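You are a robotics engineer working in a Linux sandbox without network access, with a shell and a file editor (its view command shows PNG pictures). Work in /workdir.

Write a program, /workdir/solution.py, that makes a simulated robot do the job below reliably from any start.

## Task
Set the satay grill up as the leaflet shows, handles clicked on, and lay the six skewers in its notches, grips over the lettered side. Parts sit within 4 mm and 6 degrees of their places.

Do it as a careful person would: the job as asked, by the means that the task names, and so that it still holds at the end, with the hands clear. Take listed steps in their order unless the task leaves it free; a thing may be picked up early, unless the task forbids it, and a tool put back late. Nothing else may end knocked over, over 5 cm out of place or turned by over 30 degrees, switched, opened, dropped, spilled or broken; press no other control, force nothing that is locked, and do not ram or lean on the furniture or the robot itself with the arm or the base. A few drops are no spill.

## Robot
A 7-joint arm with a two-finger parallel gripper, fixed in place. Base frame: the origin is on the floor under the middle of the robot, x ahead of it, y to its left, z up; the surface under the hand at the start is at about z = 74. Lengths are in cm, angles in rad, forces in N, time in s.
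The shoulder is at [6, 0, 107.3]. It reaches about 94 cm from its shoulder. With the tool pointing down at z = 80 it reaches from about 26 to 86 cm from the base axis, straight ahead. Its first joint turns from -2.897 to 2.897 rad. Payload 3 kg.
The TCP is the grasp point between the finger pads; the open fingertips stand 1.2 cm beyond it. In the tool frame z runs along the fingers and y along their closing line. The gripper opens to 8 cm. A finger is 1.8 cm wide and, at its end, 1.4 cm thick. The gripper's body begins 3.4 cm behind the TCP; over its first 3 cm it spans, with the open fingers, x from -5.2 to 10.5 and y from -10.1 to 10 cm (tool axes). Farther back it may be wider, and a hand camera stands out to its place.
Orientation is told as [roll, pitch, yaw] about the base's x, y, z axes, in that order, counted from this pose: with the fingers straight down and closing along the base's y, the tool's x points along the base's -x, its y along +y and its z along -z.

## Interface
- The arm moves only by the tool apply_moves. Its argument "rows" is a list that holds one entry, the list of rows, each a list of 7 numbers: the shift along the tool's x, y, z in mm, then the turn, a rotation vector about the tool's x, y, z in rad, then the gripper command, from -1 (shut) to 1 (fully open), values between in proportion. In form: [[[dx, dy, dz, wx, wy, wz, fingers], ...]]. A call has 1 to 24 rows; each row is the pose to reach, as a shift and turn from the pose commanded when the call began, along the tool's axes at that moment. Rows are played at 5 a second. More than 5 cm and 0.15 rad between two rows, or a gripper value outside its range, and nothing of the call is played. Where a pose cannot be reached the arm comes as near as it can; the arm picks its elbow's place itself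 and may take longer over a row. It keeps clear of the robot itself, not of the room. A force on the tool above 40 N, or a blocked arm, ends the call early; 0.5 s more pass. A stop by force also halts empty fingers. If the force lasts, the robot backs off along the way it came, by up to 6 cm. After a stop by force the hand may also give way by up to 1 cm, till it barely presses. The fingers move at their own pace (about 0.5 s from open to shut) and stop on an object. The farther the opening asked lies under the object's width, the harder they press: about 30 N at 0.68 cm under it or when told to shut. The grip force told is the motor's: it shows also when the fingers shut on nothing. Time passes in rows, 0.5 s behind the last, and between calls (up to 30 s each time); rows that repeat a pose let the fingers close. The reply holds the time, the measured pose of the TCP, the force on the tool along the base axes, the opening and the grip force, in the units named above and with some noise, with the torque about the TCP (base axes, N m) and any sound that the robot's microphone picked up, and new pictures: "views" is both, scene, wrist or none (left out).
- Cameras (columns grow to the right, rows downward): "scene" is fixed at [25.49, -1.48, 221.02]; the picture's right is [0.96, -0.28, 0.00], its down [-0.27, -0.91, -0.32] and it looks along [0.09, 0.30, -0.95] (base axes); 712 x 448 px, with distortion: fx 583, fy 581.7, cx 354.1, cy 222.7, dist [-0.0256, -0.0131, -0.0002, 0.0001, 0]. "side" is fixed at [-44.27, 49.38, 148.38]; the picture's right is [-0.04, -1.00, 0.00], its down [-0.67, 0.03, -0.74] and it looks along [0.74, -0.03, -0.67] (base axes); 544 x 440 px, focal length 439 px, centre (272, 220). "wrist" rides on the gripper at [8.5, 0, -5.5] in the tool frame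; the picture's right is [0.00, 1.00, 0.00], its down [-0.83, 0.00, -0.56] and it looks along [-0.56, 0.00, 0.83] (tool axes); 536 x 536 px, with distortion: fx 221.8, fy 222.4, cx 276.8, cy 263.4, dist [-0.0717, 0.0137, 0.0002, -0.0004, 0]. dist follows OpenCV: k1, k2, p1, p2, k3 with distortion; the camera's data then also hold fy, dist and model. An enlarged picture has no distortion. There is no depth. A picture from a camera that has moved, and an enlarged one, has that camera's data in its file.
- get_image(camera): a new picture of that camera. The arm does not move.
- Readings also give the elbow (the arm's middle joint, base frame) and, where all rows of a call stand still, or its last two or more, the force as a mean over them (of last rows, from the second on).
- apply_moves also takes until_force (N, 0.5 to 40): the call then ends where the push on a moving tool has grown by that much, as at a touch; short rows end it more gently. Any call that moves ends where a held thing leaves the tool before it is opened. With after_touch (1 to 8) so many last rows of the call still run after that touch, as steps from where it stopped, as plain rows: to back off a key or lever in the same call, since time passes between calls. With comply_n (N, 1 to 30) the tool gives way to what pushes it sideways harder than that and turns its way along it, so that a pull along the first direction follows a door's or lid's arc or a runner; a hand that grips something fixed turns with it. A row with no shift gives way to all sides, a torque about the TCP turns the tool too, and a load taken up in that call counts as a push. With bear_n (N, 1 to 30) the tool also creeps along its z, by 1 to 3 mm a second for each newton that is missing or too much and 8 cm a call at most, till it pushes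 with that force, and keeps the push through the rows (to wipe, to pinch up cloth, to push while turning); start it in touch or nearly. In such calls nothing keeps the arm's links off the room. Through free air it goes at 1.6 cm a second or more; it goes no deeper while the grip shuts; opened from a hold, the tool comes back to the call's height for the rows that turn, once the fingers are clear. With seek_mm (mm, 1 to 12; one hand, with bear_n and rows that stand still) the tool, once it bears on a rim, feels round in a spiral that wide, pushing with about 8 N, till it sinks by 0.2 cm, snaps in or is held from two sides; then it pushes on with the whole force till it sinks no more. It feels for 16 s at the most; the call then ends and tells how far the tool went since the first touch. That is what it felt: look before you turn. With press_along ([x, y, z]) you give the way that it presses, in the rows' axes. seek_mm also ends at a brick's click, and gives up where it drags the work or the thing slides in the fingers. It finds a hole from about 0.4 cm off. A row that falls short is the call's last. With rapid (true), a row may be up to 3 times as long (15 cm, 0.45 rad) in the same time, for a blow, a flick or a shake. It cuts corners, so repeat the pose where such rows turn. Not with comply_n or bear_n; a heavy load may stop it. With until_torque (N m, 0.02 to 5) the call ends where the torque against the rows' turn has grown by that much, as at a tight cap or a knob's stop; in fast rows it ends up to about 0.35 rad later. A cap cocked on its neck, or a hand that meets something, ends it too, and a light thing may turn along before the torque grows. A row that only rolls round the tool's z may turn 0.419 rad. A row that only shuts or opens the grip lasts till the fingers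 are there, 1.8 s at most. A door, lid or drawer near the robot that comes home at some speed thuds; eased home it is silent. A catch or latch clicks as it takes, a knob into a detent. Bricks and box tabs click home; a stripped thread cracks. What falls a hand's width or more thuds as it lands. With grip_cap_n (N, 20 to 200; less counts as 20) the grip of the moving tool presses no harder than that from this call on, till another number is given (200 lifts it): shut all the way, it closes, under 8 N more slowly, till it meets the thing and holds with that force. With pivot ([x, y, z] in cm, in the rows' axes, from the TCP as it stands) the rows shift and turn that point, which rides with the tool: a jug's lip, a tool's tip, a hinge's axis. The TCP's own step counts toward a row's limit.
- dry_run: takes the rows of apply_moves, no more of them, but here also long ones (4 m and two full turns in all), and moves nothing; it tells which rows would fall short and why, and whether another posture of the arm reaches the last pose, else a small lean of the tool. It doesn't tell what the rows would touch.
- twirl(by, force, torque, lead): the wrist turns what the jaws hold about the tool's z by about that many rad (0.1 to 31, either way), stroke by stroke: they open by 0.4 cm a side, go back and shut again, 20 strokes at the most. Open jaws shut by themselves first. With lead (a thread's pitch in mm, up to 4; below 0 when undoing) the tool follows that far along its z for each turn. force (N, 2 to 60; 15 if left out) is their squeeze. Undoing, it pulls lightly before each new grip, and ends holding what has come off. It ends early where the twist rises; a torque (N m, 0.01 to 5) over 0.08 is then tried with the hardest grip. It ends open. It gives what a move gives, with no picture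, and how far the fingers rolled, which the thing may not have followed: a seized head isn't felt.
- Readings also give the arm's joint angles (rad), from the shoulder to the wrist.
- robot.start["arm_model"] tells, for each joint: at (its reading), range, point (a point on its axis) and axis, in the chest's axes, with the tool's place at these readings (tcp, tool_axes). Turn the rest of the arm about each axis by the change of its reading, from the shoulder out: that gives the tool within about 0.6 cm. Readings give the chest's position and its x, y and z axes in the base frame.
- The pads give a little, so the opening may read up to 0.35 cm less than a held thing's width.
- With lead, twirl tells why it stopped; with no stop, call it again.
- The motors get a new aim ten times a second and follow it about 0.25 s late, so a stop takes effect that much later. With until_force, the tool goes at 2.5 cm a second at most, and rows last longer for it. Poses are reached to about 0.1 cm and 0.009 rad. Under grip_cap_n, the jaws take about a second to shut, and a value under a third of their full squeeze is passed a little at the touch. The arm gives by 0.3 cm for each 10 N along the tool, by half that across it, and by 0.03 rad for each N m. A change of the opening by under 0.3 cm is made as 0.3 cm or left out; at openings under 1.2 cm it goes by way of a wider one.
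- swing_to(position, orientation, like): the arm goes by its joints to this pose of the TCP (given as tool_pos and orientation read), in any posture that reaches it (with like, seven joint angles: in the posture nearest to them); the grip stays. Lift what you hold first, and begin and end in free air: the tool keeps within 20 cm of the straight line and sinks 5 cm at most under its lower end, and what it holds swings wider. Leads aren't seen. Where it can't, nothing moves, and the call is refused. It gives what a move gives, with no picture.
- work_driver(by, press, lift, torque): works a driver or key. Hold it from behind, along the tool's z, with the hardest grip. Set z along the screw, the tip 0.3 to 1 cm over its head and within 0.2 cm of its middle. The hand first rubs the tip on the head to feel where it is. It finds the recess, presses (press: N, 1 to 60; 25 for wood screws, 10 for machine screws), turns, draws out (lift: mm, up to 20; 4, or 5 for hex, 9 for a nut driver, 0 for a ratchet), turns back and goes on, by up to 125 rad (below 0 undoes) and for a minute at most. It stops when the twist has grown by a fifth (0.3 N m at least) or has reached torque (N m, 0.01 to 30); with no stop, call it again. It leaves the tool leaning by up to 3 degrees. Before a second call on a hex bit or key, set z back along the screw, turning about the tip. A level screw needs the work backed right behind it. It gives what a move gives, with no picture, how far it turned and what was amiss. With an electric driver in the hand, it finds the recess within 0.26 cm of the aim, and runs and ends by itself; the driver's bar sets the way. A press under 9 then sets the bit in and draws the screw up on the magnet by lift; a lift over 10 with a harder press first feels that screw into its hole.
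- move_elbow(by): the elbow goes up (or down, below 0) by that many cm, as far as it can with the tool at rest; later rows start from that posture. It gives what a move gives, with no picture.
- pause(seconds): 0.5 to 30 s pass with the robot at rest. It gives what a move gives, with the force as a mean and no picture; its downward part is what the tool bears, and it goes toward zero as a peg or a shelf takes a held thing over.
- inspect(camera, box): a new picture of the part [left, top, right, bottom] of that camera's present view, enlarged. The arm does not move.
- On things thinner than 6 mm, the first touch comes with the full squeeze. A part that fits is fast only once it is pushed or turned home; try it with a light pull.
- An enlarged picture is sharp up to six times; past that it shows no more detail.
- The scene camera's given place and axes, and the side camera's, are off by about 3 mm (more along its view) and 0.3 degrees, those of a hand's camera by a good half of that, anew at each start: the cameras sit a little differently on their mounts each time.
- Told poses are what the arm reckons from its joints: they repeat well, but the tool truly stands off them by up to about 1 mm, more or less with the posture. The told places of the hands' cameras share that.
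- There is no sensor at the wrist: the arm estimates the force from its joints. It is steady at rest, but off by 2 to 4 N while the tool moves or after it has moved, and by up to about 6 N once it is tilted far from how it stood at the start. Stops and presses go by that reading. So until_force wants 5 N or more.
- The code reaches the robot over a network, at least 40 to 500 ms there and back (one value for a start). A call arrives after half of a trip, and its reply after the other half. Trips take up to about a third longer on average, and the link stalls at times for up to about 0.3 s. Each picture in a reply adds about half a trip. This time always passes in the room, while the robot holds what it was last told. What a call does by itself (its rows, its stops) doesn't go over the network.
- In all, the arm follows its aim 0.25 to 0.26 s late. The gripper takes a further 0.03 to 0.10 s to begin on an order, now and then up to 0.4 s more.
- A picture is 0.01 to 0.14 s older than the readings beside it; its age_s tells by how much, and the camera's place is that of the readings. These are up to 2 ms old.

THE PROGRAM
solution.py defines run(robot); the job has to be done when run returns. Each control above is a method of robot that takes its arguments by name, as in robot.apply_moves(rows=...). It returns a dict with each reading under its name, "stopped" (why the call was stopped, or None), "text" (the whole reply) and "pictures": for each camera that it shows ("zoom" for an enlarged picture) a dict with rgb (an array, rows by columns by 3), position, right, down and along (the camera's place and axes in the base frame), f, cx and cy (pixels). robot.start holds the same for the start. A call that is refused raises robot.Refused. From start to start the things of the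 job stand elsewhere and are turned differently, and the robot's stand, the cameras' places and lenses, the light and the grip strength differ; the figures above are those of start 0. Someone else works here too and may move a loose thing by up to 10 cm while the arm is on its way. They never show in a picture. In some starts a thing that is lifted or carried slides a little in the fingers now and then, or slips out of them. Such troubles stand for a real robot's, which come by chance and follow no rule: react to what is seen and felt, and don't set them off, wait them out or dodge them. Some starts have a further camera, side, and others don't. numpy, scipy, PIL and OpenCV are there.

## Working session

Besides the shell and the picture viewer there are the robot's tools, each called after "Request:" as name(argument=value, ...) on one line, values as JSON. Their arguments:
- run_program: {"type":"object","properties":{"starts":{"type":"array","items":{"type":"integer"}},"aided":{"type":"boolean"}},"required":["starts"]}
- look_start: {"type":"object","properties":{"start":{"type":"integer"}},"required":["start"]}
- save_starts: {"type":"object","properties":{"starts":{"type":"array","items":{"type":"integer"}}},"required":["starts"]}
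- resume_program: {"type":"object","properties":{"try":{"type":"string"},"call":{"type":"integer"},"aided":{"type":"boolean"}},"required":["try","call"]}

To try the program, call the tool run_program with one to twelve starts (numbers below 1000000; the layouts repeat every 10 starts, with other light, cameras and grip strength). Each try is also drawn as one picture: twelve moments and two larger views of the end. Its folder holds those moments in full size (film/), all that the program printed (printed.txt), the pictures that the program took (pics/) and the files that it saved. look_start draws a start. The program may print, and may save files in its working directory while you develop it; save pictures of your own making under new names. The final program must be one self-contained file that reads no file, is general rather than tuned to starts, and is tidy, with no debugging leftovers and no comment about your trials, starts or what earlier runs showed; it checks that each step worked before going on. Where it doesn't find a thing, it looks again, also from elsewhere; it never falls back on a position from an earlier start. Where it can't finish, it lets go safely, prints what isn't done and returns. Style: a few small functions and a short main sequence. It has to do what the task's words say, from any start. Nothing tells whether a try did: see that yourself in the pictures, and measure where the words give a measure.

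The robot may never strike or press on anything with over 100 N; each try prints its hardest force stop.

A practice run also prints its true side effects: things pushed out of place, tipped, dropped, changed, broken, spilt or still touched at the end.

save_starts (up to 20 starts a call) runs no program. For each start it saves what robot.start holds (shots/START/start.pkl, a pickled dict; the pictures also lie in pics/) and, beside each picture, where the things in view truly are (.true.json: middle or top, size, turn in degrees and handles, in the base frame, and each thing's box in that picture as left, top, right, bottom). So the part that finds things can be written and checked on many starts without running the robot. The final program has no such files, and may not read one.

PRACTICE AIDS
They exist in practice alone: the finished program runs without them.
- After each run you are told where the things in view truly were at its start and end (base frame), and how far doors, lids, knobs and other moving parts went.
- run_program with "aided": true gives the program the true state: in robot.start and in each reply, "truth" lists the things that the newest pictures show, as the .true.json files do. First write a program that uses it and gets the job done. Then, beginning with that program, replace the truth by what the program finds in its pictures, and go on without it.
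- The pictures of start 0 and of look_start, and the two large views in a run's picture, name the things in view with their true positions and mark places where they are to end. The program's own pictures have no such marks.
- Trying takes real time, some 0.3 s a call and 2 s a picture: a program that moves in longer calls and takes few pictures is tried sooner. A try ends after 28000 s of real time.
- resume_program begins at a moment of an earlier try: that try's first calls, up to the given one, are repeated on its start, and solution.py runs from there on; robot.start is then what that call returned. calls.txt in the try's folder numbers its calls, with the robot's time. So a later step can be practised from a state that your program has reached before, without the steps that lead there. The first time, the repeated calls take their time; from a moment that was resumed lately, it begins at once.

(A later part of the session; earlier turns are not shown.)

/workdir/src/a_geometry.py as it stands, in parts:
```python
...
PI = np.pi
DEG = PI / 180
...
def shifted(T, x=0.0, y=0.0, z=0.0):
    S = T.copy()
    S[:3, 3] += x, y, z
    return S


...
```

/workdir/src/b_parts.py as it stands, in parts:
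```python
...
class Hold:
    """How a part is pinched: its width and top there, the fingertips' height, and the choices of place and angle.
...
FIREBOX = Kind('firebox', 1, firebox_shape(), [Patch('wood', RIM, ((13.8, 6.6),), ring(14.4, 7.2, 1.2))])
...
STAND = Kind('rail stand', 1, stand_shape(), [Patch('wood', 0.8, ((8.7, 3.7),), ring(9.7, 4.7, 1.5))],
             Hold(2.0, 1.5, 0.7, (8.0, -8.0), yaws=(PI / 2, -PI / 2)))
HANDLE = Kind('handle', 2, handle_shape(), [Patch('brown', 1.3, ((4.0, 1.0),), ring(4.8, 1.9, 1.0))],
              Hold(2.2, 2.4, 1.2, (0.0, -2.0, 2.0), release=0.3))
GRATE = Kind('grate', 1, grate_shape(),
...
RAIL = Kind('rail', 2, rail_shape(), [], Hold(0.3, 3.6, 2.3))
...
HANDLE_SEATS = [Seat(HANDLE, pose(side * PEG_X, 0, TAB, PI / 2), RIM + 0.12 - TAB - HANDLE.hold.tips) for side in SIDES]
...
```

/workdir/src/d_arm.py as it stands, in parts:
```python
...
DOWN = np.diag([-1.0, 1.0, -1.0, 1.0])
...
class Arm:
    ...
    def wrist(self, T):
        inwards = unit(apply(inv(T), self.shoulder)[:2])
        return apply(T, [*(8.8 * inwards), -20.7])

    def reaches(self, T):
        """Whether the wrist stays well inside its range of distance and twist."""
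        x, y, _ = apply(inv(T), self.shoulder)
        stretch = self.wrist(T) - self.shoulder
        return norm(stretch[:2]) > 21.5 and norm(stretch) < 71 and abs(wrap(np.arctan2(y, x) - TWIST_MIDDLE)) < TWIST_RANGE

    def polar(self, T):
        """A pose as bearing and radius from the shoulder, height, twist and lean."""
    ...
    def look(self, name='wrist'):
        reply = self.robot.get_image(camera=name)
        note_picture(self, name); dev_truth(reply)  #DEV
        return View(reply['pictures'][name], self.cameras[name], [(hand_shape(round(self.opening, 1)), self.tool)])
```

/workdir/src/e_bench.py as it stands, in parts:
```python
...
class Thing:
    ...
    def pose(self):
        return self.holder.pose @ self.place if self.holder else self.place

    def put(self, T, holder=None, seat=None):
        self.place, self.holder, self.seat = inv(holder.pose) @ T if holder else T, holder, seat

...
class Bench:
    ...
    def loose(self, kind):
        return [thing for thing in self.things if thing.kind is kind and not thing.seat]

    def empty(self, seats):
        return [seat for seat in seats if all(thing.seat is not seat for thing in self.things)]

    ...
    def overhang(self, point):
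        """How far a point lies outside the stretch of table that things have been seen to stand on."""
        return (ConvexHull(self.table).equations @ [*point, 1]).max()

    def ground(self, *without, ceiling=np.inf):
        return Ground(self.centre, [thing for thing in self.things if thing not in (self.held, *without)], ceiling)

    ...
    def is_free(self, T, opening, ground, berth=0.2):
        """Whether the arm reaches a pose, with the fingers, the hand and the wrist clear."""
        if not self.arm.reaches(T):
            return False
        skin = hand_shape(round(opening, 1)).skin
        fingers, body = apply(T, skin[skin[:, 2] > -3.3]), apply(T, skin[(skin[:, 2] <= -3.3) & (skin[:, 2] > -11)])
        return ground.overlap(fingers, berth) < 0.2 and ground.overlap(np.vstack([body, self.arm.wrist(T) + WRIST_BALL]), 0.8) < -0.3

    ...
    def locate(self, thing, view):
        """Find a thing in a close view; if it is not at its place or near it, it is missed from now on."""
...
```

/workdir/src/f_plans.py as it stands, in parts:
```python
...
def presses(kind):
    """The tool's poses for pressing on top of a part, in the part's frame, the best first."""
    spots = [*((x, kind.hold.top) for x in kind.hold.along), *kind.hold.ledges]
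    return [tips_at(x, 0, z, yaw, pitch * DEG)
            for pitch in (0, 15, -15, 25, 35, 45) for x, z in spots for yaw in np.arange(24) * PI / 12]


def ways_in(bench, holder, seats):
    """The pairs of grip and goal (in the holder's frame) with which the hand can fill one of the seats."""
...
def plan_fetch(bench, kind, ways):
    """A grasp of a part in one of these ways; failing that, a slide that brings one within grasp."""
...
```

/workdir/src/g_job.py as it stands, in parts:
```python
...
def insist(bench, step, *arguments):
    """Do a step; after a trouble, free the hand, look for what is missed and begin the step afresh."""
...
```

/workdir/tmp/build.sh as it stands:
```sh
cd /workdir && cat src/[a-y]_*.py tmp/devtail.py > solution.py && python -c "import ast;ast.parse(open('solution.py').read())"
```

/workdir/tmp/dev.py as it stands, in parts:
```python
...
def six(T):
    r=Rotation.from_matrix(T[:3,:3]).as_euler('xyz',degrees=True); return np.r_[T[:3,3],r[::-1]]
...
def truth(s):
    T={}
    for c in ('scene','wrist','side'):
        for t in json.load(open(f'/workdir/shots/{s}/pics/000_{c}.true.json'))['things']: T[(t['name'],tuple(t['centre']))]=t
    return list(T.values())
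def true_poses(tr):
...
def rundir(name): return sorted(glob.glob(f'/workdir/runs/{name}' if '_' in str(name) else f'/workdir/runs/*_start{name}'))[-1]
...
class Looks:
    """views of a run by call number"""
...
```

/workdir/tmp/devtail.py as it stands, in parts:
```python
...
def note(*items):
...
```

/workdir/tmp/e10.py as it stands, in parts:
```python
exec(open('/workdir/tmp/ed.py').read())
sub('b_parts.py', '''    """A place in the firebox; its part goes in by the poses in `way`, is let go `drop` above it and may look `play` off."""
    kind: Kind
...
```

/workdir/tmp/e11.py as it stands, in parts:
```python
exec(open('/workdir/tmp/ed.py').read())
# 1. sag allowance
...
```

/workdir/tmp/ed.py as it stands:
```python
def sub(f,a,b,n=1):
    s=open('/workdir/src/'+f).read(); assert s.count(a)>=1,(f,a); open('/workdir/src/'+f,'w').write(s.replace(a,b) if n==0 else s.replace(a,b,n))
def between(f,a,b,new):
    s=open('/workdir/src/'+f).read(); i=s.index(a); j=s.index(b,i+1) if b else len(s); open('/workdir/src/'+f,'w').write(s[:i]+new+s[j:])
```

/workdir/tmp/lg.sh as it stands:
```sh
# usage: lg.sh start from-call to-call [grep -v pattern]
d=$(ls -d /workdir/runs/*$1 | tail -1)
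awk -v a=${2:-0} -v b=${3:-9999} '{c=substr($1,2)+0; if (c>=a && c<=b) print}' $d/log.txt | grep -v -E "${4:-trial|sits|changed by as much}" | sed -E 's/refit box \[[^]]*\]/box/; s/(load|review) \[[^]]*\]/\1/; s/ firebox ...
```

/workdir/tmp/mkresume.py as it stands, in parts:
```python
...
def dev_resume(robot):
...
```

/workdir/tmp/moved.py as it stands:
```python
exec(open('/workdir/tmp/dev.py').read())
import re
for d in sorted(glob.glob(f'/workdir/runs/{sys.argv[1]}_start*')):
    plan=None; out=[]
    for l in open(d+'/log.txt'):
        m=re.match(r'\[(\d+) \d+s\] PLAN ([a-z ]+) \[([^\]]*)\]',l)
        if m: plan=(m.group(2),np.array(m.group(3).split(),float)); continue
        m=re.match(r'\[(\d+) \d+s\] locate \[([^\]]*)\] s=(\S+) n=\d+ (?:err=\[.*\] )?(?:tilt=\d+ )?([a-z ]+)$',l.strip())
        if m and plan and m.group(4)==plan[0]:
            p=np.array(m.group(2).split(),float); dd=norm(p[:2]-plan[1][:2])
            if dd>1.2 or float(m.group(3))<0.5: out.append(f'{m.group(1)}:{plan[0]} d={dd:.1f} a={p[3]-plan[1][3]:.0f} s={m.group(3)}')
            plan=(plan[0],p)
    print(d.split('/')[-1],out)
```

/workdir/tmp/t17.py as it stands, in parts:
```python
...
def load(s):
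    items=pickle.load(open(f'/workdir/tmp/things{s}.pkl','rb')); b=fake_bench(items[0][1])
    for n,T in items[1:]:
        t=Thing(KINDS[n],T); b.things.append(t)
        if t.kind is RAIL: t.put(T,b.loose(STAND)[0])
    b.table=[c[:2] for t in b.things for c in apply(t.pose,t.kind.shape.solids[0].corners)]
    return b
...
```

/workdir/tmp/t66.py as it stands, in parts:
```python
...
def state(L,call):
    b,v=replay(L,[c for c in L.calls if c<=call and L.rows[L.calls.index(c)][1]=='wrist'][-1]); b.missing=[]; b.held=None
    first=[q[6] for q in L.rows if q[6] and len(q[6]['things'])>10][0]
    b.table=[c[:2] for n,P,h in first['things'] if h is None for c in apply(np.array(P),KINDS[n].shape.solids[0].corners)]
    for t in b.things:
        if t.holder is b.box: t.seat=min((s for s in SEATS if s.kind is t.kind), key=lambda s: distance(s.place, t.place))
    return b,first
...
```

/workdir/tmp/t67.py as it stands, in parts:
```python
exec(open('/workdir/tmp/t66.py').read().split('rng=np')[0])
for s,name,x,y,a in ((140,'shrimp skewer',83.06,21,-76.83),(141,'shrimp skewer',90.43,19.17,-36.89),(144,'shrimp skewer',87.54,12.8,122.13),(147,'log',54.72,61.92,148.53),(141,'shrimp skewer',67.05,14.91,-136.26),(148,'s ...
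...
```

```bash
cd /workdir; cat tmp/dev.py; cat > tmp/t70.py <<'E'
exec(open('/workdir/tmp/t66.py').read().split("rng=np")[0])
L=Looks('064_start158'); b,first=state(L,60)
part=b.loose(HANDLE)[0]; part.put(pose(61.47,72.53,74.04,12*DEG))
ways=ways_in(b,b.box,b.empty(HANDLE_SEATS)[:1])
print('ovh',b.overhang(part.pose[:2,3]))
for ledges in ((),((-3.5,2.4),(3.5,2.4))):
    HANDLE.hold=replace(HANDLE.hold,ledges=ledges)
    g=b.ground(part)
    fr=[G for G in presses(HANDLE) if b.is_free(part.pose@G,0,g)]
    print(len(fr),[ (six(G@DOWN), norm(b.arm.wrist(part.pose@G)-b.arm.shoulder).round(1)) for G in fr[:4]])
    try: p=plan_fetch(b,HANDLE,ways); print(six(p.grip@DOWN),p.shift)
    except Trouble as e: print(e)
E
python tmp/t70.py
```

```text
import sys,json,pickle,glob,time
for _f in sorted(glob.glob('/workdir/src/[a-y]_*.py')): exec(compile(open(_f).read(),_f,'exec'))
np.set_printoptions(precision=2,suppress=True,linewidth=170)
def toolpose(pos,ori):
    T=np.eye(4); T[:3,:3]=Rotation.from_euler('xyz',ori).as_matrix()@np.diag([-1.,1,-1]); T[:3,3]=pos; return T
def oldview(run,name,cam,opening=8.0):
    d=pickle.load(open(f'/workdir/runs/{run}/{name}.pkl','rb'))
    return View(d['pic'],cam,[(hand_shape(opening),toolpose(d['tool_pos'],d['orientation']))])
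def six(T):
    r=Rotation.from_matrix(T[:3,:3]).as_euler('xyz',degrees=True); return np.r_[T[:3,3],r[::-1]]
def draw(view,items,scale=1,others=(),gamma=0.7):
    im=(255*(view.picture['rgb'][:,:,::-1]/255.)**gamma).astype(np.uint8)
    im=cv2.resize(im,None,fx=scale,fy=scale,interpolation=cv2.INTER_CUBIC)
    for shape,T in items:
        P,_,_,_=shape.outline(T,view.eye,[*view.hidden,*others])
        for u,v in (view.project(P)+0.5)*scale-0.5:
            if u>-100: cv2.circle(im,(int(round(u*16)),int(round(v*16))),14,(0,0,255),-1,cv2.LINE_AA,4)
    return im
def sheet(ims,cols,out='/workdir/tmp/a.png'):
    H=max(i.shape[0] for i in ims); W=max(i.shape[1] for i in ims); rows=(len(ims)+cols-1)//cols
    M=np.zeros((rows*H,cols*W,3),np.uint8)
    for k,i in enumerate(ims): M[k//cols*H:k//cols*H+i.shape[0],k%cols*W:k%cols*W+i.shape[1]]=i
    cv2.imwrite(out,M)
def residuals(shape,T,V,reach=0.3,sym=(1,1,0),least=12,others=()):
    R={}
    for v in V:
        lever,off,st,px=edge_candidates(v,shape,T,reach,others)
        if not len(px): continue
        P,al,out,m=shape.outline(T,v.eye,[*v.hidden,*others]); s=v.sees(P,6); P=apply(inv(T),P[s]); out=out[s]@T[:3,:3]; al=al[s]@T[:3,:3]
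        b=(st*np.exp(-0.5*(off/(0.8*reach))**2)).argmax(1); r=off[np.arange(len(b)),b]; ok=st[np.arange(len(b)),b]>0.3
        core=shape.samples[np.argmin(norm(P[:,None]-shape.samples[None,:,:3],axis=2),axis=1),:3]
        for p,o,a,x in zip(core[ok],out[ok],al[ok],r[ok]):
            k=np.abs(a).argmax(); sg=np.where(np.array(sym)>0,np.sign(p),1)
            if abs(a[k])<0.99: continue
            key=('xyz'[k],)+tuple(np.round(np.delete(p*sg,k),2).tolist())
            R.setdefault(key,[]).append(np.r_[np.delete(o*sg,k),x])
    for k,v in sorted(R.items()):
        v=np.array(v)
        if len(v)>least: print('   ',k,len(v),'move',np.linalg.solve(v[:,:2].T@v[:,:2]+0.3*np.eye(2),v[:,:2].T@v[:,2]),'n',v[:,:2].mean(0),'r',v[:,2].mean().round(3))
def vortho(view,T,u,v,w,ur,vr,s=40,gamma=0.6):
    us=np.arange(ur[0],ur[1],1/s); vs=np.arange(vr[1],vr[0],-1/s); X=np.zeros((len(vs),len(us),3))+w
    X[...,u]=us[None]; X[...,v]=vs[:,None]
    im=cv2.remap(view.picture['rgb'][:,:,::-1].copy(),view.project(apply(T,X)).astype(np.float32),None,cv2.INTER_CUBIC)
    im=(255*(im/255.)**gamma).astype(np.uint8)
    for a in range(int(np.ceil(ur[0])),int(ur[1])+1):
        if s<20 and a%5: continue
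        for b in range(int(np.ceil(vr[0])),int(vr[1])+1):
          if s>=20 or b%5==0: cv2.drawMarker(im,(int(round((a-ur[0])*s)),int(round((vr[1]-b)*s))),(0,0,255),cv2.MARKER_CROSS,5)
        cv2.putText(im,str(a),(int((a-ur[0])*s)-6,12),0,0.4,(0,255,255),1)
    for b in range(int(np.ceil(vr[0])),int(vr[1])+1): cv2.putText(im,str(b),(0,int((vr[1]-b)*s)+4),0,0.4,(0,255,255),1)
    return im
def shot(s,c):
    d=pickle.load(open(f'/workdir/shots/{s}/start.pkl','rb'))
    return View(d['pictures'][c],Camera(),[(hand_shape(8.0),toolpose(d['tool_pos'],d['orientation']))])
def truth(s):
    T={}
    for c in ('scene','wrist','side'):
        for t in json.load(open(f'/workdir/shots/{s}/pics/000_{c}.true.json'))['things']: T[(t['name'],tuple(t['centre']))]=t
    return list(T.values())
def true_poses(tr):
    out=[]
    for t in tr:
        n=t['name']; x,y,z=t['centre']; a=t['yaw']*DEG
        if 'firebox' in n: out.append((FIREBOX,pose(x,y,74,a)))
        elif 'grate' in n: out.append((GRATE,pose(x,y,z-2.25,a+PI/2)))
        elif 'log' in n: out.append((LOG,pose(x,y,z-1.7,a+PI/2)))
        elif 'handle' in n: out.append((HANDLE,pose(x,y,z-1.2,a+PI/2)))
        elif 'rail' in n: out.append((RAIL,pose(x,y,z-1.8,a)))
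        elif 'skewer' in n: out.append((SHRIMP if 'shrimp' in n else VEGETABLE,pose(x,y,z,a+PI/2)@pose(2.4)))
    r=[T for k,T in out if k is RAIL]
    if len(r)==2: out.append((STAND,pose(*(r[0][:2,3]+r[1][:2,3])/2,74,heading(r[0]))))
    return out
exec(open('/workdir/tmp/devtail.py').read()); DEV['offline']=True
import os
def rundir(name): return sorted(glob.glob(f'/workdir/runs/{name}' if '_' in str(name) else f'/workdir/runs/*_start{name}'))[-1]
def load_pic(f):
    d=json.load(open(f[:-4]+'.json')); d['rgb']=cv2.imread(f)[:,:,::-1].copy(); return d
class Looks:
    """views of a run by call number"""
    def __init__(s,name):
        s.dir=rundir(name); s.rows=[json.loads(l) for l in open(s.dir+'/looks.txt')]
        s.files=sorted((f for f in glob.glob(s.dir+'/pics/*.png') if not os.path.basename(f).startswith('000')),key=lambda f:int(os.path.basename(f).split('_')[0]))
        if not glob.glob(s.dir+'/pics/000*'): s.files=[f for f in s.files if os.path.basename(f).split('_')[0]!=os.path.basename(s.files[0]).split('_')[0]]
        s.truths=dict(json.loads(l) for l in open(s.dir+'/truths.txt')) if os.path.exists(s.dir+'/truths.txt') else {}
        s.cams={'wrist':Camera(),'scene':Camera()}; s.calls=[r[0] for r in s.rows]
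        for r in s.rows: s.cams[r[1]].mount=np.array(r[5])
        for c in s.calls[:12]: s[c]
        if os.path.exists(s.dir+'/truth.json'): DEV['truth']=json.load(open(s.dir+'/truth.json'))
    def __getitem__(s,call):
        i=s.calls.index(call); r=s.rows[i]
        v=View(load_pic(s.files[i]),s.cams[r[1]],[(hand_shape(round(r[2],1)),np.array(r[3]))]); v.name=r[1]; v.tool=np.array(r[3]); v.opening=r[2]; return v
class FakeRobot:
    start=pickle.load(open('/workdir/shots/0/start.pkl','rb'))
def fake_bench(B):
    b=Bench(FakeRobot); b.missing=[]; b.box=Thing(FIREBOX,B); b.things=[b.box]; b.centre=B[:3,3].copy(); return b
def logged(name,key):
    import re
    for l in open(rundir(name)+'/log.txt'):
        if key in l:
            x,y,z,a,p,r=map(float,re.search(r'\[([^\]]*)\]',l.split(key)[1]).group(1).split()); yield int(l[1:].split()[0]),pose(x,y,z,a*DEG,p*DEG,r*DEG)
KINDS={k.name:k for k in (FIREBOX,LEAFLET,BOARD,STAND,GRATE,HANDLE,LOG,RAIL,FALLEN_RAIL,SHRIMP,VEGETABLE)}
def replay(L,call):
    """bench as it was at a look, with arm.look giving that picture"""
    r=L.rows[L.calls.index(call)]; st=r[6]; b=Bench(FakeRobot); v=L[call]
    b.things=[Thing(KINDS[n],np.array(P)) for n,P,h in st['things']]
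    for t,(n,P,h) in zip(b.things,st['things']): t.holder=None if h is None else b.things[h]
    b.box=b.things[0]; b.centre=np.array(st['centre']); b.arm.cameras=L.cams
    if st['held'] is not None: b.held=b.things[st['held']]; b.grip=np.array(st['grip'])
    T=v.tool; b.arm.reply=dict(tool_pos=T[:3,3],orientation=Rotation.from_matrix((T@DOWN)[:3,:3]).as_euler('xyz'),opening=v.opening)
    b.arm.look=lambda name='wrist': v
    b.table=[c[:2] for t in b.things for c in apply(t.pose,t.kind.shape.solids[0].corners)]
    DEV['truth']=L.truths.get(call,DEV['truth']); DEV['calls']=call
    return b,v
def drawfit(view,shape,T,others=(),gamma=0.6,scale=1):
    im=draw(view,[],scale=scale,gamma=gamma)
    P,_,_,_=shape.outline(T,view.eye,[*view.hidden,*others]); P=P[view.sees(P,6)]
    lever,off,st,px=edge_candidates(view,shape,T,0.15,others)
    s=ramp((st*(np.abs(off)<(1.2*px+0.04)[:,None])).max(axis=1),0.15,0.45)
    for (u,v),k in zip((view.project(P)+0.5)*scale-0.5,s): cv2.circle(im,(int(round(u*16)),int(round(v*16))),20,(0,int(255*k),int(255*(1-k))),-1,cv2.LINE_AA,4)
    return im
ovh 3.909400089397529
0 []
no handle can be reached
2 [(array([  -3.68,   -0.11,    3.88, -150.  ,   45.  ,    0.  ]), np.float64(70.9)), (array([  -3.65,   -0.15,    3.88, -135.  ,   45.  ,    0.  ]), np.float64(70.8))]
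[  -3.68   -0.11    3.88 -150.     45.      0.  ] [-10.72  -9.  ]
```

```bash
cd /workdir; python - <<'E'
exec(open('/workdir/tmp/ed.py').read())
sub('b_parts.py',"Hold(2.2, 2.4, 1.2, (0.0, -2.0, 2.0), release=0.3))","Hold(2.2, 2.4, 1.2, (0.0, -2.0, 2.0), release=0.3, ledges=((-3.5, 2.4), (3.5, 2.4))))")
E
ls tmp/x*.py; cat tmp/x10.py; cat runs/064_start158/calls.txt | sed -n 55,66p; python - <<'E'
import pickle,glob
for f in sorted(glob.glob('/workdir/shots/*/start.pkl'))[:30]:
    d=pickle.load(open(f,'rb')); print(f.split('/')[-2], d['chest position'], d['arm_model']['point'][1])
E
```

```text
tmp/x1.py
tmp/x10.py
tmp/x2.py
tmp/x3.py
tmp/x4.py
tmp/x5.py
tmp/x6.py
tmp/x7.py
tmp/x8.py
tmp/x9.py
tmp/x_drop.py
def run(robot):
    bench = Bench(robot); dev_start(robot, bench); dice = dev_dice(robot)
    plan = {'rail': [], 'skewer': []}; dev_drops(plan); global pick; real = pick; seen = {'rail': [], 'skewer': []}
    which = {'rail': [int(dice.integers(2))], 'skewer': list(dice.choice(6, 2, replace=False))}
    def pick(bench, p):
        k = p.thing.kind.name.split()[-1]
        for rows in plan.values(): rows.clear()
        real(bench, p)
        if k in seen and p.thing not in seen[k]:
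            if len(seen[k]) in which[k]: plan[k][:] = [int(dice.choice([1, 2, 2, 2, 2, 6] if k == 'rail' else [6, 8, 10, 12, 14]))]
            seen[k].append(p.thing)
    try:
        set_up(bench)
    except Trouble as t: note('STOPPED', t)
    dev_end(robot, bench)
55 125.5 s apply_moves
56 131.3 s apply_moves
57 135.3 s apply_moves
58 135.7 s get_image
59 137.5 s apply_moves
60 137.9 s get_image
61 145.6 s apply_moves
62 146.1 s get_image
63 146.8 s get_image
64 147.4 s get_image
0 [-0.01, 0.01, 107.29] [6.0, 0.0, 0.0]
1 [0.03, -0.01, 107.3] [6.0, 0.0, 0.0]
10 [0.0, 0.01, 107.29] [6.0, 0.0, 0.0]
11 [-0.0, 0.0, 107.31] [6.0, 0.0, 0.0]
12 [-0.01, 0.02, 107.3] [6.0, 0.0, 0.0]
13 [-0.0, -0.01, 107.3] [6.0, 0.0, 0.0]
14 [-0.0, -0.0, 107.3] [6.0, 0.0, 0.0]
15 [-0.01, 0.0, 107.3] [6.0, 0.0, 0.0]
16 [-0.01, -0.01, 107.31] [6.0, 0.0, 0.0]
17 [-0.01, 0.01, 107.3] [6.0, 0.0, 0.0]
18 [-0.01, 0.0, 107.3] [6.0, 0.0, 0.0]
19 [-0.0, 0.0, 107.29] [6.0, 0.0, 0.0]
2 [0.01, 0.0, 107.32] [6.0, 0.0, 0.0]
3 [-0.01, 0.01, 107.3] [6.0, 0.0, 0.0]
4 [-0.01, -0.02, 107.29] [6.0, 0.0, 0.0]
5 [0.0, 0.01, 107.32] [6.0, 0.0, 0.0]
6 [0.0, -0.01, 107.3] [6.0, 0.0, 0.0]
7 [0.01, -0.0, 107.31] [6.0, 0.0, 0.0]
8 [-0.01, 0.02, 107.31] [6.0, 0.0, 0.0]
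9 [0.01, -0.0, 107.3] [6.0, 0.0, 0.0]
```

```bash
cd /workdir; cat > tmp/x11.py <<'E'
def run(robot):
    bench = dev_resume(robot); bench.arm.asked_opening = bench.arm.opening
    bench.locate(bench.loose(HANDLE)[0], bench.arm.look())
    try: insist(bench, fill, HANDLE_SEATS)
    except Trouble as t: note('STOPPED', t)
E
python tmp/mkresume.py 064_start158 60 tmp/x11.py
```

```text
(no output)
```

Request:
resume_program(try="064_start158", call=60, aided=true)

```text
start 158: the program ran to its end; ended at 209 s after 38 calls; force stops 0; side effects: none; picture: runs/065_start158/film.png
truly, at the start (base frame, cm): grill firebox middle [60.0, 15.6, 79.1], turned -94.0 degrees; fire grate middle [58.0, 41.7, 76.2], turned 0.0 degrees; charcoal log middle [49.2, 54.0, 75.7], turned 0.0 degrees; charcoal log middle [55.0, 53.1, 75.7], turned -2.0 degrees; charcoal log middle [62.1, 55.5, 75.7], turned -3.0 degrees; charcoal log middle [73.2, 54.7, 75.7], turned -147.0 degrees; notched rail middle [41.4, 18.0, 76.3], turned -98.0 degrees; notched rail middle [45.8, 17.5, 76.3], turned -98.0 degrees; shrimp skewer middle [40.8, -17.7, 75.5], turned -1.0 degrees; vegetable skewer middle [61.2, -17.9, 75.6], turned -1.0 degrees; shrimp skewer middle [45.9, -17.8, 75.5], turned -1.0 degrees; shrimp skewer middle [51.0, -17.8, 75.5], turned -1.0 degrees; vegetable skewer middle [83.1, -12.5, 74.8], turned 163.0 degrees; shrimp skewer middle [56.1, -17.9, 75.5], turned -1.0 degrees; grill handle middle [57.9, 66.7, 75.2], turned 100.0 degrees; grill handle middle [40.5, 49.2, 75.2], turned 0.0 degrees
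truly, at the end (base frame, cm): grill firebox middle [60.0, 15.6, 79.1], turned -94.0 degrees; fire grate middle [58.0, 41.7, 76.2], turned 0.0 degrees; charcoal log middle [49.2, 54.0, 75.7], turned 0.0 degrees; charcoal log middle [55.0, 53.1, 75.7], turned -2.0 degrees; charcoal log middle [62.1, 55.5, 75.7], turned -3.0 degrees; charcoal log middle [73.2, 54.7, 75.7], turned -147.0 degrees; notched rail middle [41.4, 18.0, 76.3], turned -98.0 degrees; notched rail middle [45.8, 17.5, 76.3], turned -98.0 degrees; shrimp skewer middle [40.8, -17.7, 75.5], turned -1.0 degrees; vegetable skewer middle [61.2, -17.9, 75.6], turned -1.0 degrees; shrimp skewer middle [45.9, -17.8, 75.5], turned -1.0 degrees; shrimp skewer middle [51.0, -17.8, 75.5], turned -1.0 degrees; vegetable skewer middle [83.1, -12.5, 74.8], turned 163.0 degrees; shrimp skewer middle [56.1, -17.9, 75.5], turned -1.0 degrees; grill handle middle [58.9, -0.7, 81.7], turned 86.0 degrees; grill handle middle [61.2, 31.8, 81.7], turned -94.0 degrees
```

```bash
cd /workdir; d=$(ls -d runs/* | tail -1); echo $d; cut -c1-230 $d/log.txt | grep -v -E "trial|sits" | head -50
```

```text
runs/065_start158
[1 0s] locate [61.46 72.51 74.04 11.97 -0.01 0.] s=0.99 n=146 err=[0. 0.1 0. 0.] handle
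[1 0s] PLAN handle [61.46 72.51 74.04 11.97 -0.01 0.] grip [-3.68 -0.11 3.88 -150. 45. 0.] 0.000 [-10.72 -9.]
[4 144s] locate [61.36 72.48 74.05 12.1 -0.01 -0.03] s=1.00 n=158 err=[0.1 0.1 0. 0.1] handle
[6 146s] locate [61.38 72.5 74.05 12.15 -0.04 -0.04] s=1.00 n=115 err=[0. 0.1 0. 0.2] handle
[8 152s] reply stopped in row 14: the force on the tool changed by as much as was asked; the commanded pose now lies on the row's line, as far along as the tool got at [57.83 71.62 77.88 41.8 -44.98 179.89] off [0.54 0.03 -0.51 -0
[12 162s] PLAN handle [50.51 63.55 74.05 12.15 -0.04 -0.04] grip [0. 0. 2.4 0. 0. 0.] 3.800 None
[15 171s] locate [50.54 63.61 74.06 12.25 -0.04 -0.03] s=1.00 n=166 err=[0. 0. 0.1 0.2] handle
[17 174s] locate [50.55 63.62 74.06 12.16 -0.07 -0.06] s=1.00 n=133 err=[0. 0. 0.1 0.2] handle
[20 180s] pinch handle -0.040 2.130 35.200
[24 189s] load [58.91 -0.58 86.27 -4.17 -0.16 -0.01] s=0.98 n=74 err=[0. 0. 0.1 -0.2] handle moved [0.05 0.02 0.01 -0.05 -0.05 -0.01]
[24 189s] refit box [60.02 15.53 74.07 -94.09 0. 0.] s=0.97 n=74 err=[0.1 0. 0.1 -0.1] firebox
[26 190s] load [58.87 -0.63 84.89 -4.29 -0.22 -0.05] s=0.93 n=75 err=[-0.1 0. 0.1 -0.3] handle moved [0.01 0.04 0.01 -0.12 -0.06 -0.03]
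[26 190s] refit box [60.06 15.52 74.09 -94.17 0. 0.] s=0.99 n=60 err=[0.1 0.1 0.1 -0.2] firebox
[31 196s] load [58.84 -0.71 83.07 -4.29 -0.25 -0.05] s=0.95 n=76 err=[0. 0. 0.1 -0.3] handle moved [-0.04 0. -0.01 0. -0.03 0.]
[31 196s] refit box [60.03 15.53 74.08 -94.15 0. 0.] s=0.86 n=37 err=[0.1 0. 0.1 -0.2] firebox
[31 196s] lowered 0.063
[36 207s] reply snap at [58.86 -0.7 84.14 175.87 0.11 180.] off [-0.01 -0.01 -1.21 -0. -0. -0.] F [-9.8, -0.2, 27.9] q [0.35 0.36 -0.35 2.29 0.25 0.52 -0.12]
[36 207s] press True 0.013 [-9.8, -0.2, 27.9]
[37 209s] reply at [58.87 -0.71 85.93 175.99 0.11 -179.89] off [-0.01 -0.01 1.21 0. -0. -0.] F [0.6, 0.9, -2.3] q [0.37 0.32 -0.36 2.3 0.21 0.56 -0.09]
```

```bash
cd /workdir; for r in 057 060 064; do python tmp/moved.py $r; done 2>&1 | cut -c1-220
```

```text
057_start114 []
057_start115 ['133:log d=8.0 a=86 s=0.25', '203:log d=1.7 a=-25 s=0.79']
057_start116 ['189:log d=14.1 a=-281 s=0.37', '209:log d=6.3 a=-0 s=0.87', '220:log d=1.4 a=-20 s=0.84', '432:shrimp skewer d=48.1 a=-80 s=0.91', '556:shrimp skewer d=29.2 a=-89 s=0.92', '596:shrimp skewer d=19.3 a=-90 s
057_start117 ['200:log d=0.3 a=-1 s=0.17']
057_start118 ['441:vegetable skewer d=27.7 a=104 s=0.88']
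057_start119 []
057_start120 []
057_start121 ['346:vegetable skewer d=43.8 a=85 s=0.92', '384:shrimp skewer d=50.2 a=81 s=0.94']
057_start122 ['212:log d=2.1 a=-33 s=0.95', '483:shrimp skewer d=8.5 a=-4 s=0.94']
057_start123 ['190:log d=1.9 a=-330 s=0.97']
057_start124 ['354:shrimp skewer d=47.5 a=94 s=0.92']
057_start95 ['206:log d=1.8 a=-25 s=0.81']
060_start140 ['348:vegetable skewer d=47.7 a=104 s=0.96']
060_start141 ['106:log d=10.8 a=-90 s=0.97', '109:log d=10.9 a=90 s=0.99', '113:log d=10.7 a=-90 s=0.97', '116:log d=10.9 a=90 s=0.99', '360:vegetable skewer d=43.7 a=86 s=0.92', '399:shrimp skewer d=50.3 a=81 s=0.94']
060_start142 ['236:log d=1.8 a=-27 s=0.83', '554:shrimp skewer d=8.2 a=-4 s=1.00']
060_start143 []
060_start144 []
060_start145 []
060_start146 ['398:shrimp skewer d=48.2 a=-81 s=0.92']
060_start147 []
060_start148 ['435:vegetable skewer d=2.6 a=-21 s=1.00', '449:vegetable skewer d=2.5 a=19 s=0.99', '478:vegetable skewer d=28.6 a=105 s=0.90']
060_start149 ['217:log d=1.5 a=-337 s=0.87', '332:vegetable skewer d=24.3 a=-268 s=0.85']
060_start150 ['215:log d=8.1 a=71 s=0.37']
060_start151 ['81:grate d=6.8 a=0 s=0.76', '356:vegetable skewer d=43.7 a=86 s=0.95', '396:shrimp skewer d=50.1 a=81 s=0.92']
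064_start152 ['105:log d=5.5 a=2 s=0.93', '398:shrimp skewer d=45.0 a=-91 s=0.93', '506:shrimp skewer d=5.4 a=-1 s=0.70']
064_start153 ['215:log d=1.6 a=-338 s=0.92', '452:vegetable skewer d=1.9 a=-10 s=1.00', '483:vegetable skewer d=25.6 a=81 s=0.93']
064_start154 []
064_start155 ['100:log d=9.6 a=-1 s=0.53', '105:log d=0.6 a=1 s=0.21', '117:log d=1.0 a=0 s=0.17', '167:log d=1.6 a=2 s=0.86']
064_start156 ['452:vegetable skewer d=27.4 a=74 s=0.89']
064_start157 []
064_start158 ['60:handle d=6.8 a=2 s=0.98']
064_start159 []
064_start160 []
064_start161 ['359:vegetable skewer d=43.7 a=85 s=0.97', '399:shrimp skewer d=50.2 a=81 s=0.97']
064_start169 ['128:log d=6.1 a=1 s=0.87', '165:log d=58.2 a=-263 s=0.57']
064_start170 ['111:log d=12.4 a=34 s=0.24', '480:shrimp skewer d=29.9 a=-91 s=0.94']
```

```bash
cd /workdir; cat > tmp/t71.py <<'E'
exec(open('/workdir/tmp/dev.py').read())
arm=Arm(FakeRobot); rng=np.random.default_rng(0)
def share(kind,T,G):
    bad=0;N=40
    for _ in range(N):
        a=rng.uniform(0,2*PI); r=rng.uniform(5,10); U=shifted(T,r*np.cos(a),r*np.sin(a))
        if arm.polar(U)[1]<70: continue
        bad+=not any(arm.reaches(U@g) for g in G[::-1])
    return bad/N
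tot=0
for s in range(152,162):
    tr=json.load(open(rundir(f'064_start{s}')+'/truth.json')); out=[]
    for k,T in true_poses(tr):
        if k in (FIREBOX,RAIL,STAND): continue
        b=share(k,T,presses(k))
        if b: out.append(f'{k.name} r={arm.polar(T)[1]:.0f} {b:.2f}')
        tot+=b/13
    print(s,out,flush=True)
print(tot/10)
E
python tmp/t71.py
```

```text
152 ['log r=88 0.38', 'log r=81 0.03']
153 ['log r=84 0.17']
154 []
155 ['log r=87 0.38']
156 ['log r=86 0.20']
157 ['log r=86 0.33']
158 ['log r=87 0.30', 'handle r=85 0.07']
159 ['log r=84 0.17']
160 ['log r=86 0.40']
161 ['log r=84 0.10']
0.019423076923076925
```

```bash
cd /workdir; python tmp/endstats.py 057 060 064; cat tmp/endstats.py; W=200 sh tmp/lg.sh 064_start161 330 520 | grep -E "review|load|lowered|box" | grep -v "^$" | cut -c1-150 | head -90
```

```text
0 handle -16,0 35 mean [-0.03  0.03  0.05 -0.06] sd [0.05 0.08 0.   0.71] max [0.12 0.14 0.05 1.  ]
1 handle 16,0 36 mean [ 0.05 -0.03  0.05 -0.11] sd [0.04 0.1  0.   0.61] max [0.11 0.17 0.05 1.  ]
2 grate 0,0 35 mean [ 0.01  0.   -0.05 -0.14] sd [0.08 0.05 0.   0.42] max [0.21 0.14 0.05 1.  ]
3 log -9,0 35 mean [-0.06 -0.01 -0.   -0.34] sd [0.07 0.08 0.   0.83] max [0.18 0.2  0.   2.  ]
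4 log 9,0 35 mean [ 0.03 -0.01 -0.   -0.09] sd [0.06 0.09 0.   0.87] max [0.18 0.18 0.   3.  ]
5 log -4,0 35 mean [ 0.02  0.01 -0.    0.  ] sd [0.08 0.08 0.   0.63] max [0.2  0.14 0.   2.  ]
6 log 4,0 35 mean [-0.04 -0.02 -0.   -0.34] sd [0.1  0.07 0.   0.83] max [0.28 0.18 0.   2.  ]
7 rail 0,-6 35 mean [-0.01  0.02  0.   -0.06] sd [0.09 0.04 0.   0.23] max [0.18 0.1  0.   1.  ]
8 rail 0,6 35 mean [ 0.05 -0.01  0.   -0.03] sd [0.13 0.05 0.   0.17] max [0.26 0.12 0.   1.  ]
9 vegeta -7,0 35 mean [ 0.02  0.08 -0.05 -0.17] sd [0.06 0.08 0.   0.45] max [0.13 0.33 0.05 1.  ]
10 shrimp -11,0 35 mean [ 0.04  0.06 -0.05 -0.26] sd [0.07 0.12 0.   0.5 ] max [0.19 0.31 0.05 1.  ]
11 shrimp -2,0 35 mean [ 0.    0.05 -0.05 -0.31] sd [0.06 0.07 0.   0.46] max [0.14 0.24 0.05 1.  ]
12 vegeta 7,0 35 mean [-0.01  0.04 -0.05 -0.17] sd [0.08 0.08 0.   0.56] max [0.22 0.24 0.05 1.  ]
13 shrimp 2,0 34 mean [ 0.02  0.04 -0.05 -0.12] sd [0.07 0.08 0.   0.53] max [0.14 0.18 0.05 1.  ]
14 shrimp 11,0 35 mean [ 0.    0.07 -0.05 -0.2 ] sd [0.06 0.12 0.   0.58] max [0.15 0.33 0.05 1.  ]
import sys,json,glob
src=open('/workdir/solution.py').read() if len(sys.argv)<2 or True else ''
exec(open('/workdir/src/a_geometry.py').read()+open('/workdir/src/b_parts.py').read())
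exec(open('/workdir/tmp/devtail.py').read().split('def note(')[0])
res={}
for run in sys.argv[1:]:
  for d in sorted(glob.glob(f'/workdir/runs/{run}_start*')):
    try: L=[json.loads(l) for l in open(d+'/truths.txt')]
    except Exception: continue
    if 'END worst' not in open(d+'/log.txt').read(): continue
    tr=[]
    for c,T in L[::-1][:6]:
        pass
    tr=L[-1][1]
    B=[true_pose(t)[1] for t in tr if 'firebox' in t['name']]
    if not B: continue
    B=B[0]
    sk=[(true_pose(t)) for t in tr if 'skewer' in t['name']]
    if sk and np.mean([np.sin(heading(T)-heading(B)) for k,T in sk])<0: B=B@pose(yaw=PI)
    row=[]
    for i,seat in enumerate(SEATS):
        P=seat.place.copy()
        if seat.kind is LOG: P[0, 3] = np.sign(P[0, 3]) * (9.3 if abs(P[0, 3]) > 6 else 3.9)
        c=[(T,t) for t in tr for k,T in [true_pose(t)] if k is seat.kind]
        if not c: continue
        T,t=min(c,key=lambda p:distance(p[0],B@P))
        e=(inv(B)@T)[:3,3]-P[:3,3]; a=((heading(T)-heading(B@P))/DEG+seat.kind.period/DEG/2)%(seat.kind.period/DEG)-seat.kind.period/DEG/2
        if norm(e)<1: res.setdefault(f'{i} {seat.kind.name[:6]} {P[0,3]:.0f},{P[1,3]:.0f}',[]).append([*e,a])
for k,v in res.items():
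    v=np.array(v); print(k,len(v),'mean',v.mean(0).round(2),'sd',v.std(0).round(2),'max',np.abs(v).max(0).round(2))
[342] load s=0.55 n=39 err=[-0.5 0.1 0. 0.5] tilt=1 vegetable skewer moved [-0.02 -0.04 0. -0.08 0. 0.]
[342] box s=0.93 n=41 err=[0. 0. 0.1 -0.4]
[344] load s=0.59 n=39 err=[-0.4 0.1 0. 0.5] tilt=1 vegetable skewer moved [-0.02 -0.01 0. -0.06 0. 0.]
[344] box s=0.98 n=38 err=[0. 0.1 0.1 -0.3]
[349] load s=0.56 n=37 err=[-0.5 0. 0. -0.3] tilt=1 vegetable skewer moved [-0.02 0. 0. -0.08 0.03 0.]
[349] box s=0.95 n=28 err=[0. 0. 0.1 -0.4]
[349] lowered -0.028
[355] box s=1.00 n=132 err=[0. 0. 0.1 -0.3]
[355] review s=0.96 n=87 err=[-0.1 0.1 0.2 -0.1] vegetable skewer off [0.41 -0.02 0.05 0.26 -0.04 0.01]
[357] box s=0.65 n=152 err=[0. 0.1 0.1 -0.5]
[357] review s=0.94 n=170 err=[-0.1 0.1 0.1 -0.1] vegetable skewer off [0.31 0.06 -0.03 0.33 -0.07 0.]
[370] box s=1.00 n=132 err=[0. 0. 0.1 -0.4]
[370] review s=0.96 n=82 err=[-0.1 0. 0.1 0.1] vegetable skewer off [0.15 -0.09 0.02 0.41 -0.22 0.]
[383] load s=0.63 n=38 err=[-0.2 0.1 -0.2 -0.1] tilt=4 shrimp skewer moved [-0.03 0.01 -0.01 0.03 -0.12 0.]
[383] box s=0.79 n=105 err=[0. 0.1 0.1 -0.3]
[385] load s=0.62 n=38 err=[-0.4 0.1 -0.3 0.7] tilt=4 shrimp skewer moved [-0.01 -0.01 0. 0.3 -0.03 0.]
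[385] box s=0.80 n=87 err=[0. 0.1 0. -0.3]
[390] load s=0.69 n=35 err=[-0.3 0. -0.2 0.7] tilt=4 shrimp skewer moved [0. 0.02 0. -0.07 -0.04 0.]
[390] box s=0.83 n=78 err=[0. 0.1 0. -0.3]
[390] lowered 0.012
[395] box s=1.00 n=117 err=[0. 0. 0.1 -0.3]
[395] review s=0.92 n=86 err=[-0.1 0. 0.2 0.2] shrimp skewer off [0.39 -0.09 0.05 -0.51 -0.08 0.]
[395] review s=0.97 n=82 err=[-0.1 0.1 0.1 0.1] vegetable skewer off [0.16 -0.06 0.01 0.35 -0.17 0.]
[397] box s=0.84 n=107 err=[0. 0. 0. -0.5]
[397] review s=0.93 n=168 err=[-0.1 0.1 0. 0.1] shrimp skewer off [0.27 0.01 -0.05 -0.45 -0.18 0.]
[411] box s=1.00 n=117 err=[0. 0. 0.1 -0.4]
[411] review s=0.93 n=85 err=[-0.1 0. 0.1 -0.5] shrimp skewer off [0.15 -0.1 0.03 -0.14 -0.04 0.]
[411] review s=0.97 n=84 err=[-0.1 0. 0.1 0.] vegetable skewer off [0.15 -0.07 0.03 0.4 -0.26 0.]
[426] load s=0.82 n=44 err=[0. 0. -0.1 -0.1] shrimp skewer moved [-0.02 0.01 0. 0.14 -0.09 0.]
[426] box s=0.77 n=131 err=[0. 0.1 0. -0.4]
[428] load s=0.76 n=46 err=[0.1 0.1 0. -0.2] tilt=1 shrimp skewer moved [-0.02 0.01 0. -0.02 -0.04 0.]
[428] box s=0.81 n=135 err=[0. 0.1 0. -0.4]
[433] load s=0.78 n=41 err=[0.1 0.1 -0.1 0.5] tilt=1 shrimp skewer moved [0.02 -0.01 0. 0.07 0.02 0.]
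[433] box s=0.81 n=107 err=[0. 0.1 0. -0.3]
[433] lowered -0.037
[438] box s=1.00 n=116 err=[0. 0. 0. -0.3]
[438] review s=0.97 n=79 err=[0. 0.1 0.1 0.4] shrimp skewer off [-0.1 -0.05 0.02 -0.25 -0.3 0.01]
[438] review s=0.93 n=85 err=[-0.1 0. 0.1 -0.5] shrimp skewer off [0.17 -0.12 0.03 -0.23 -0.02 0.]
[438] review s=0.95 n=85 err=[-0.1 0. 0.1 0.1] vegetable skewer off [0.15 -0.08 0.03 0.41 -0.01 0.01]
[440] box s=0.85 n=103 err=[0. 0. 0. -0.5]
[440] review s=0.93 n=169 err=[-0.1 0. 0.1 -0.6] shrimp skewer off [0.1 -0.07 0.02 -0.11 -0.06 0.]
[455] load s=0.88 n=50 err=[0. 0.1 0.1 -0.1] vegetable skewer moved [0.06 0.02 0. 0.22 0.02 0.]
[455] box s=0.79 n=102 err=[0. 0.1 0. -0.3]
[457] load s=0.87 n=50 err=[0. 0.1 0.1 0.5] tilt=1 vegetable skewer moved [0.02 0. 0. 0.03 0. 0.]
[457] box s=0.82 n=95 err=[0. 0.1 0. -0.1]
[462] load s=0.80 n=49 err=[-0.1 0. 0.1 0.1] vegetable skewer moved [-0.07 0.01 0. 0.13 -0.08 0.]
[462] box s=0.82 n=85 err=[-0.1 0.1 0. -0.1]
[462] lowered 0.027
[467] box s=1.00 n=115 err=[0. 0. 0. -0.2]
[467] review s=0.98 n=80 err=[0. 0.1 0.1 0.4] shrimp skewer off [-0.11 -0.04 0.02 -0.36 -0.25 0.01]
[467] review s=0.94 n=82 err=[-0.1 0.1 0.1 0.3] shrimp skewer off [0.18 -0.1 0.02 -0.45 -0.21 0.]
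[467] review s=0.98 n=81 err=[-0.1 -0.1 0.1 0.1] vegetable skewer off [0.04 -0.06 0.01 0.29 -0.35 -0.01]
[467] review s=0.95 n=83 err=[-0.1 0. 0.1 0.] vegetable skewer off [0.17 -0.06 0.02 0.19 -0.27 0.]
[469] box s=0.75 n=101 err=[0. 0.1 0. -0.4]
[469] review s=0.94 n=168 err=[-0.1 0.1 0.1 0.3] shrimp skewer off [0.06 -0.04 0. -0.29 -0.19 0.]
[481] load s=0.69 n=44 err=[0.1 0. 0. 0.7] shrimp skewer moved [0.01 0. 0. 0.14 -0.02 0.]
[481] box s=0.76 n=141 err=[0. 0.1 0. -0.3]
[483] load s=0.74 n=44 err=[0. 0.1 0. 0.4] shrimp skewer moved [-0.01 0.02 0. -0.14 -0.05 0.]
[483] box s=0.82 n=111 err=[0. 0.1 0. -0.2]
[487] load s=0.81 n=41 err=[0.1 0. -0.1 0.6] shrimp skewer moved [0.01 0.01 0. 0.07 0.02 0.]
[487] box s=0.80 n=89 err=[0. 0.1 0. -0.1]
[487] lowered -0.003
[492] box s=1.00 n=114 err=[0. 0. 0. -0.2]
[492] review s=0.97 n=80 err=[0. 0.1 0.1 0.4] shrimp skewer off [-0.1 -0.04 0.03 -0.37 -0.34 0.01]
[492] review s=0.97 n=82 err=[0. 0.1 0.1 0.6] shrimp skewer off [-0.03 -0.12 0.02 -0.21 -0.14 0.]
[492] review s=0.94 n=85 err=[-0.1 0.1 0.1 0.4] shrimp skewer off [0.17 -0.11 0.04 -0.36 -0.07 0.]
[492] review s=0.97 n=81 err=[-0.1 0. 0.1 0.1] vegetable skewer off [0.05 -0.06 0. 0.31 -0.32 -0.01]
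[492] review s=0.95 n=82 err=[-0.1 0.1 0.1 0.] vegetable skewer off [0.16 -0.06 0.01 0.21 -0.16 0.01]
[504] load s=0.60 n=44 err=[0.1 0.1 0.1 0.3] tilt=1 shrimp skewer moved [-0.03 0.03 0. 0.18 -0.07 0.]
[504] box s=0.82 n=75 err=[-0.1 0.1 0. -0.2]
[506] load s=0.67 n=44 err=[0.1 0.1 0. -0.3] tilt=1 shrimp skewer moved [0.01 0.01 0. -0.01 0.01 0.01]
[506] box s=0.85 n=64 err=[-0.1 0.1 0. -0.2]
[509] load s=0.74 n=41 err=[0. 0. 0.1 0.8] shrimp skewer moved [0.01 -0.04 0. -0.03 0.01 0.]
[509] box s=0.84 n=51 err=[-0.1 0.1 0. -0.2]
[509] lowered 0.003
[514] box s=0.99 n=99 err=[0. 0. 0. -0.3]
[514] review s=0.97 n=78 err=[-0.1 0.1 0.1 0.4] shrimp skewer off [-0.12 -0.05 0.03 -0.33 -0.28 0.01]
[514] review s=0.92 n=80 err=[-0.1 0. 0.1 0.1] shrimp skewer off [0.02 -0.06 0.05 0.31 -0.08 0.]
[514] review s=0.95 n=80 err=[0. 0. 0.1 0.5] shrimp skewer off [-0.04 -0.12 0.02 -0.21 -0.19 0.]
[514] review s=0.93 n=82 err=[-0.1 0.1 0.1 0.3] shrimp skewer off [0.17 -0.1 0.03 -0.42 -0.19 0.]
[514] review s=0.95 n=80 err=[-0.1 -0.1 0.1 0.1] vegetable skewer off [0.05 -0.06 0.01 0.38 -0.4 -0.01]
[514] review s=0.96 n=82 err=[-0.1 0. 0.1 0.] vegetable skewer off [0.16 -0.07 0.02 0.23 -0.2 0.]
```

```bash
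cd /workdir; W=200 sh tmp/lg.sh 064_start161 318 372 'trial|changed by' | cut -c1-180 | head -60; grep -c NUDGE runs/06[04]*/log.txt runs/057*/log.txt | tr '\n' ' ' | sed 's/runs\///g; s/\/log.txt//g'
```

```text
[319] locate [27.72 37.46 74.1 134.24 -0.23 0.24] s=0.89 n=149 rail stand
[325] pinch rail stand -0.027 1.940 35.000
[329] PLAN vegetable skewer [87.89 13.72 75.73 -42.48 -0.28 0.] grip [-11. 0. 0.65 180. 0. 0.] 1.750 None
[333] locate [87.66 14. 75.69 -42.31 -0.74 0.] s=1.00 n=64 err=[-0.3 0. 0.1 -0.3] vegetable skewer
[335] locate [87.52 14.13 75.69 -42.29 -0.79 0.] s=0.98 n=63 err=[-0.5 0. 0.1 -0.3] vegetable skewer
[338] pinch vegetable skewer 0.006 1.320 15.400
[342] load s=0.55 n=39 err=[-0.5 0.1 0. 0.5] tilt=1 vegetable skewer moved [-0.02 -0.04 0. -0.08 0. 0.]
[342] box s=0.93 n=41 err=[0. 0. 0.1 -0.4]
[344] load s=0.59 n=39 err=[-0.4 0.1 0. 0.5] tilt=1 vegetable skewer moved [-0.02 -0.01 0. -0.06 0. 0.]
[344] box s=0.98 n=38 err=[0. 0.1 0.1 -0.3]
[349] load s=0.56 n=37 err=[-0.5 0. 0. -0.3] tilt=1 vegetable skewer moved [-0.02 0. 0. -0.08 0.03 0.]
[349] box s=0.95 n=28 err=[0. 0. 0.1 -0.4]
[349] lowered -0.028
[349] sits [-0.03 0.04 0.02] [-0.28 -0.21 0.06]
[355] box s=1.00 n=132 err=[0. 0. 0.1 -0.3]
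[355] review s=0.96 n=87 err=[-0.1 0.1 0.2 -0.1] vegetable skewer off [0.41 -0.02 0.05 0.26 -0.04 0.01]
[355] sits [0.41 -0.02 0.05] [0.01 -0.04 0.26]
[357] box s=0.65 n=152 err=[0. 0.1 0.1 -0.5]
[357] review s=0.94 n=170 err=[-0.1 0.1 0.1 -0.1] vegetable skewer off [0.31 0.06 -0.03 0.33 -0.07 0.]
[357] sits [0.31 0.06 -0.03] [0. -0.07 0.33]
[357] sits [0.31 0.06 -0.03] [0. -0.07 0.33]
[357] NUDGE vegetable skewer [-0.19 -0.26] 3.000
[359] locate [51.34 38.56 85.1 43.09 0.16 0.] s=0.97 n=84 err=[-0.1 0.1 0.1 0.1] vegetable skewer
[361] locate [51.29 38.5 85.16 43.01 0.52 0.01] s=0.86 n=60 err=[-0.2 0.1 0.2 0.] vegetable skewer
[364] pinch vegetable skewer -0.037 1.300 13.500
[370] box s=1.00 n=132 err=[0. 0. 0.1 -0.4]
[370] review s=0.96 n=82 err=[-0.1 0. 0.1 0.1] vegetable skewer off [0.15 -0.09 0.02 0.41 -0.22 0.]
[370] sits [0.15 -0.09 0.02] [0.01 -0.22 0.41]
[370] PLAN shrimp skewer [65.98 -5.56 74.83 -38.38 0.27 0.02] grip [-12.6 0. 0.65 0. 0. 0.] 2.200 None
060_start140:1 060_start141:2 060_start142:0 060_start143:0 060_start144:0 060_start145:0 060_start146:2 060_start147:0 060_start148:1 060_start149:1 060_start150:0 060_start151:2 064_start152:1 064_start153:1 064_start154:0 064_start155:0 064_start156:1 064_start157:0 064_start158:0 064_start159:0 064_start160:0 064_start161:2 064_start169:1 064_start170:1 057_start114:0 057_start115:0 057_start116:3 057_start117:0 057_start118:1 057_start119:0 057_start120:0 057_start121:2 057_start122:0 057_start123:0 057_start124:1 057_start95:0 
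```

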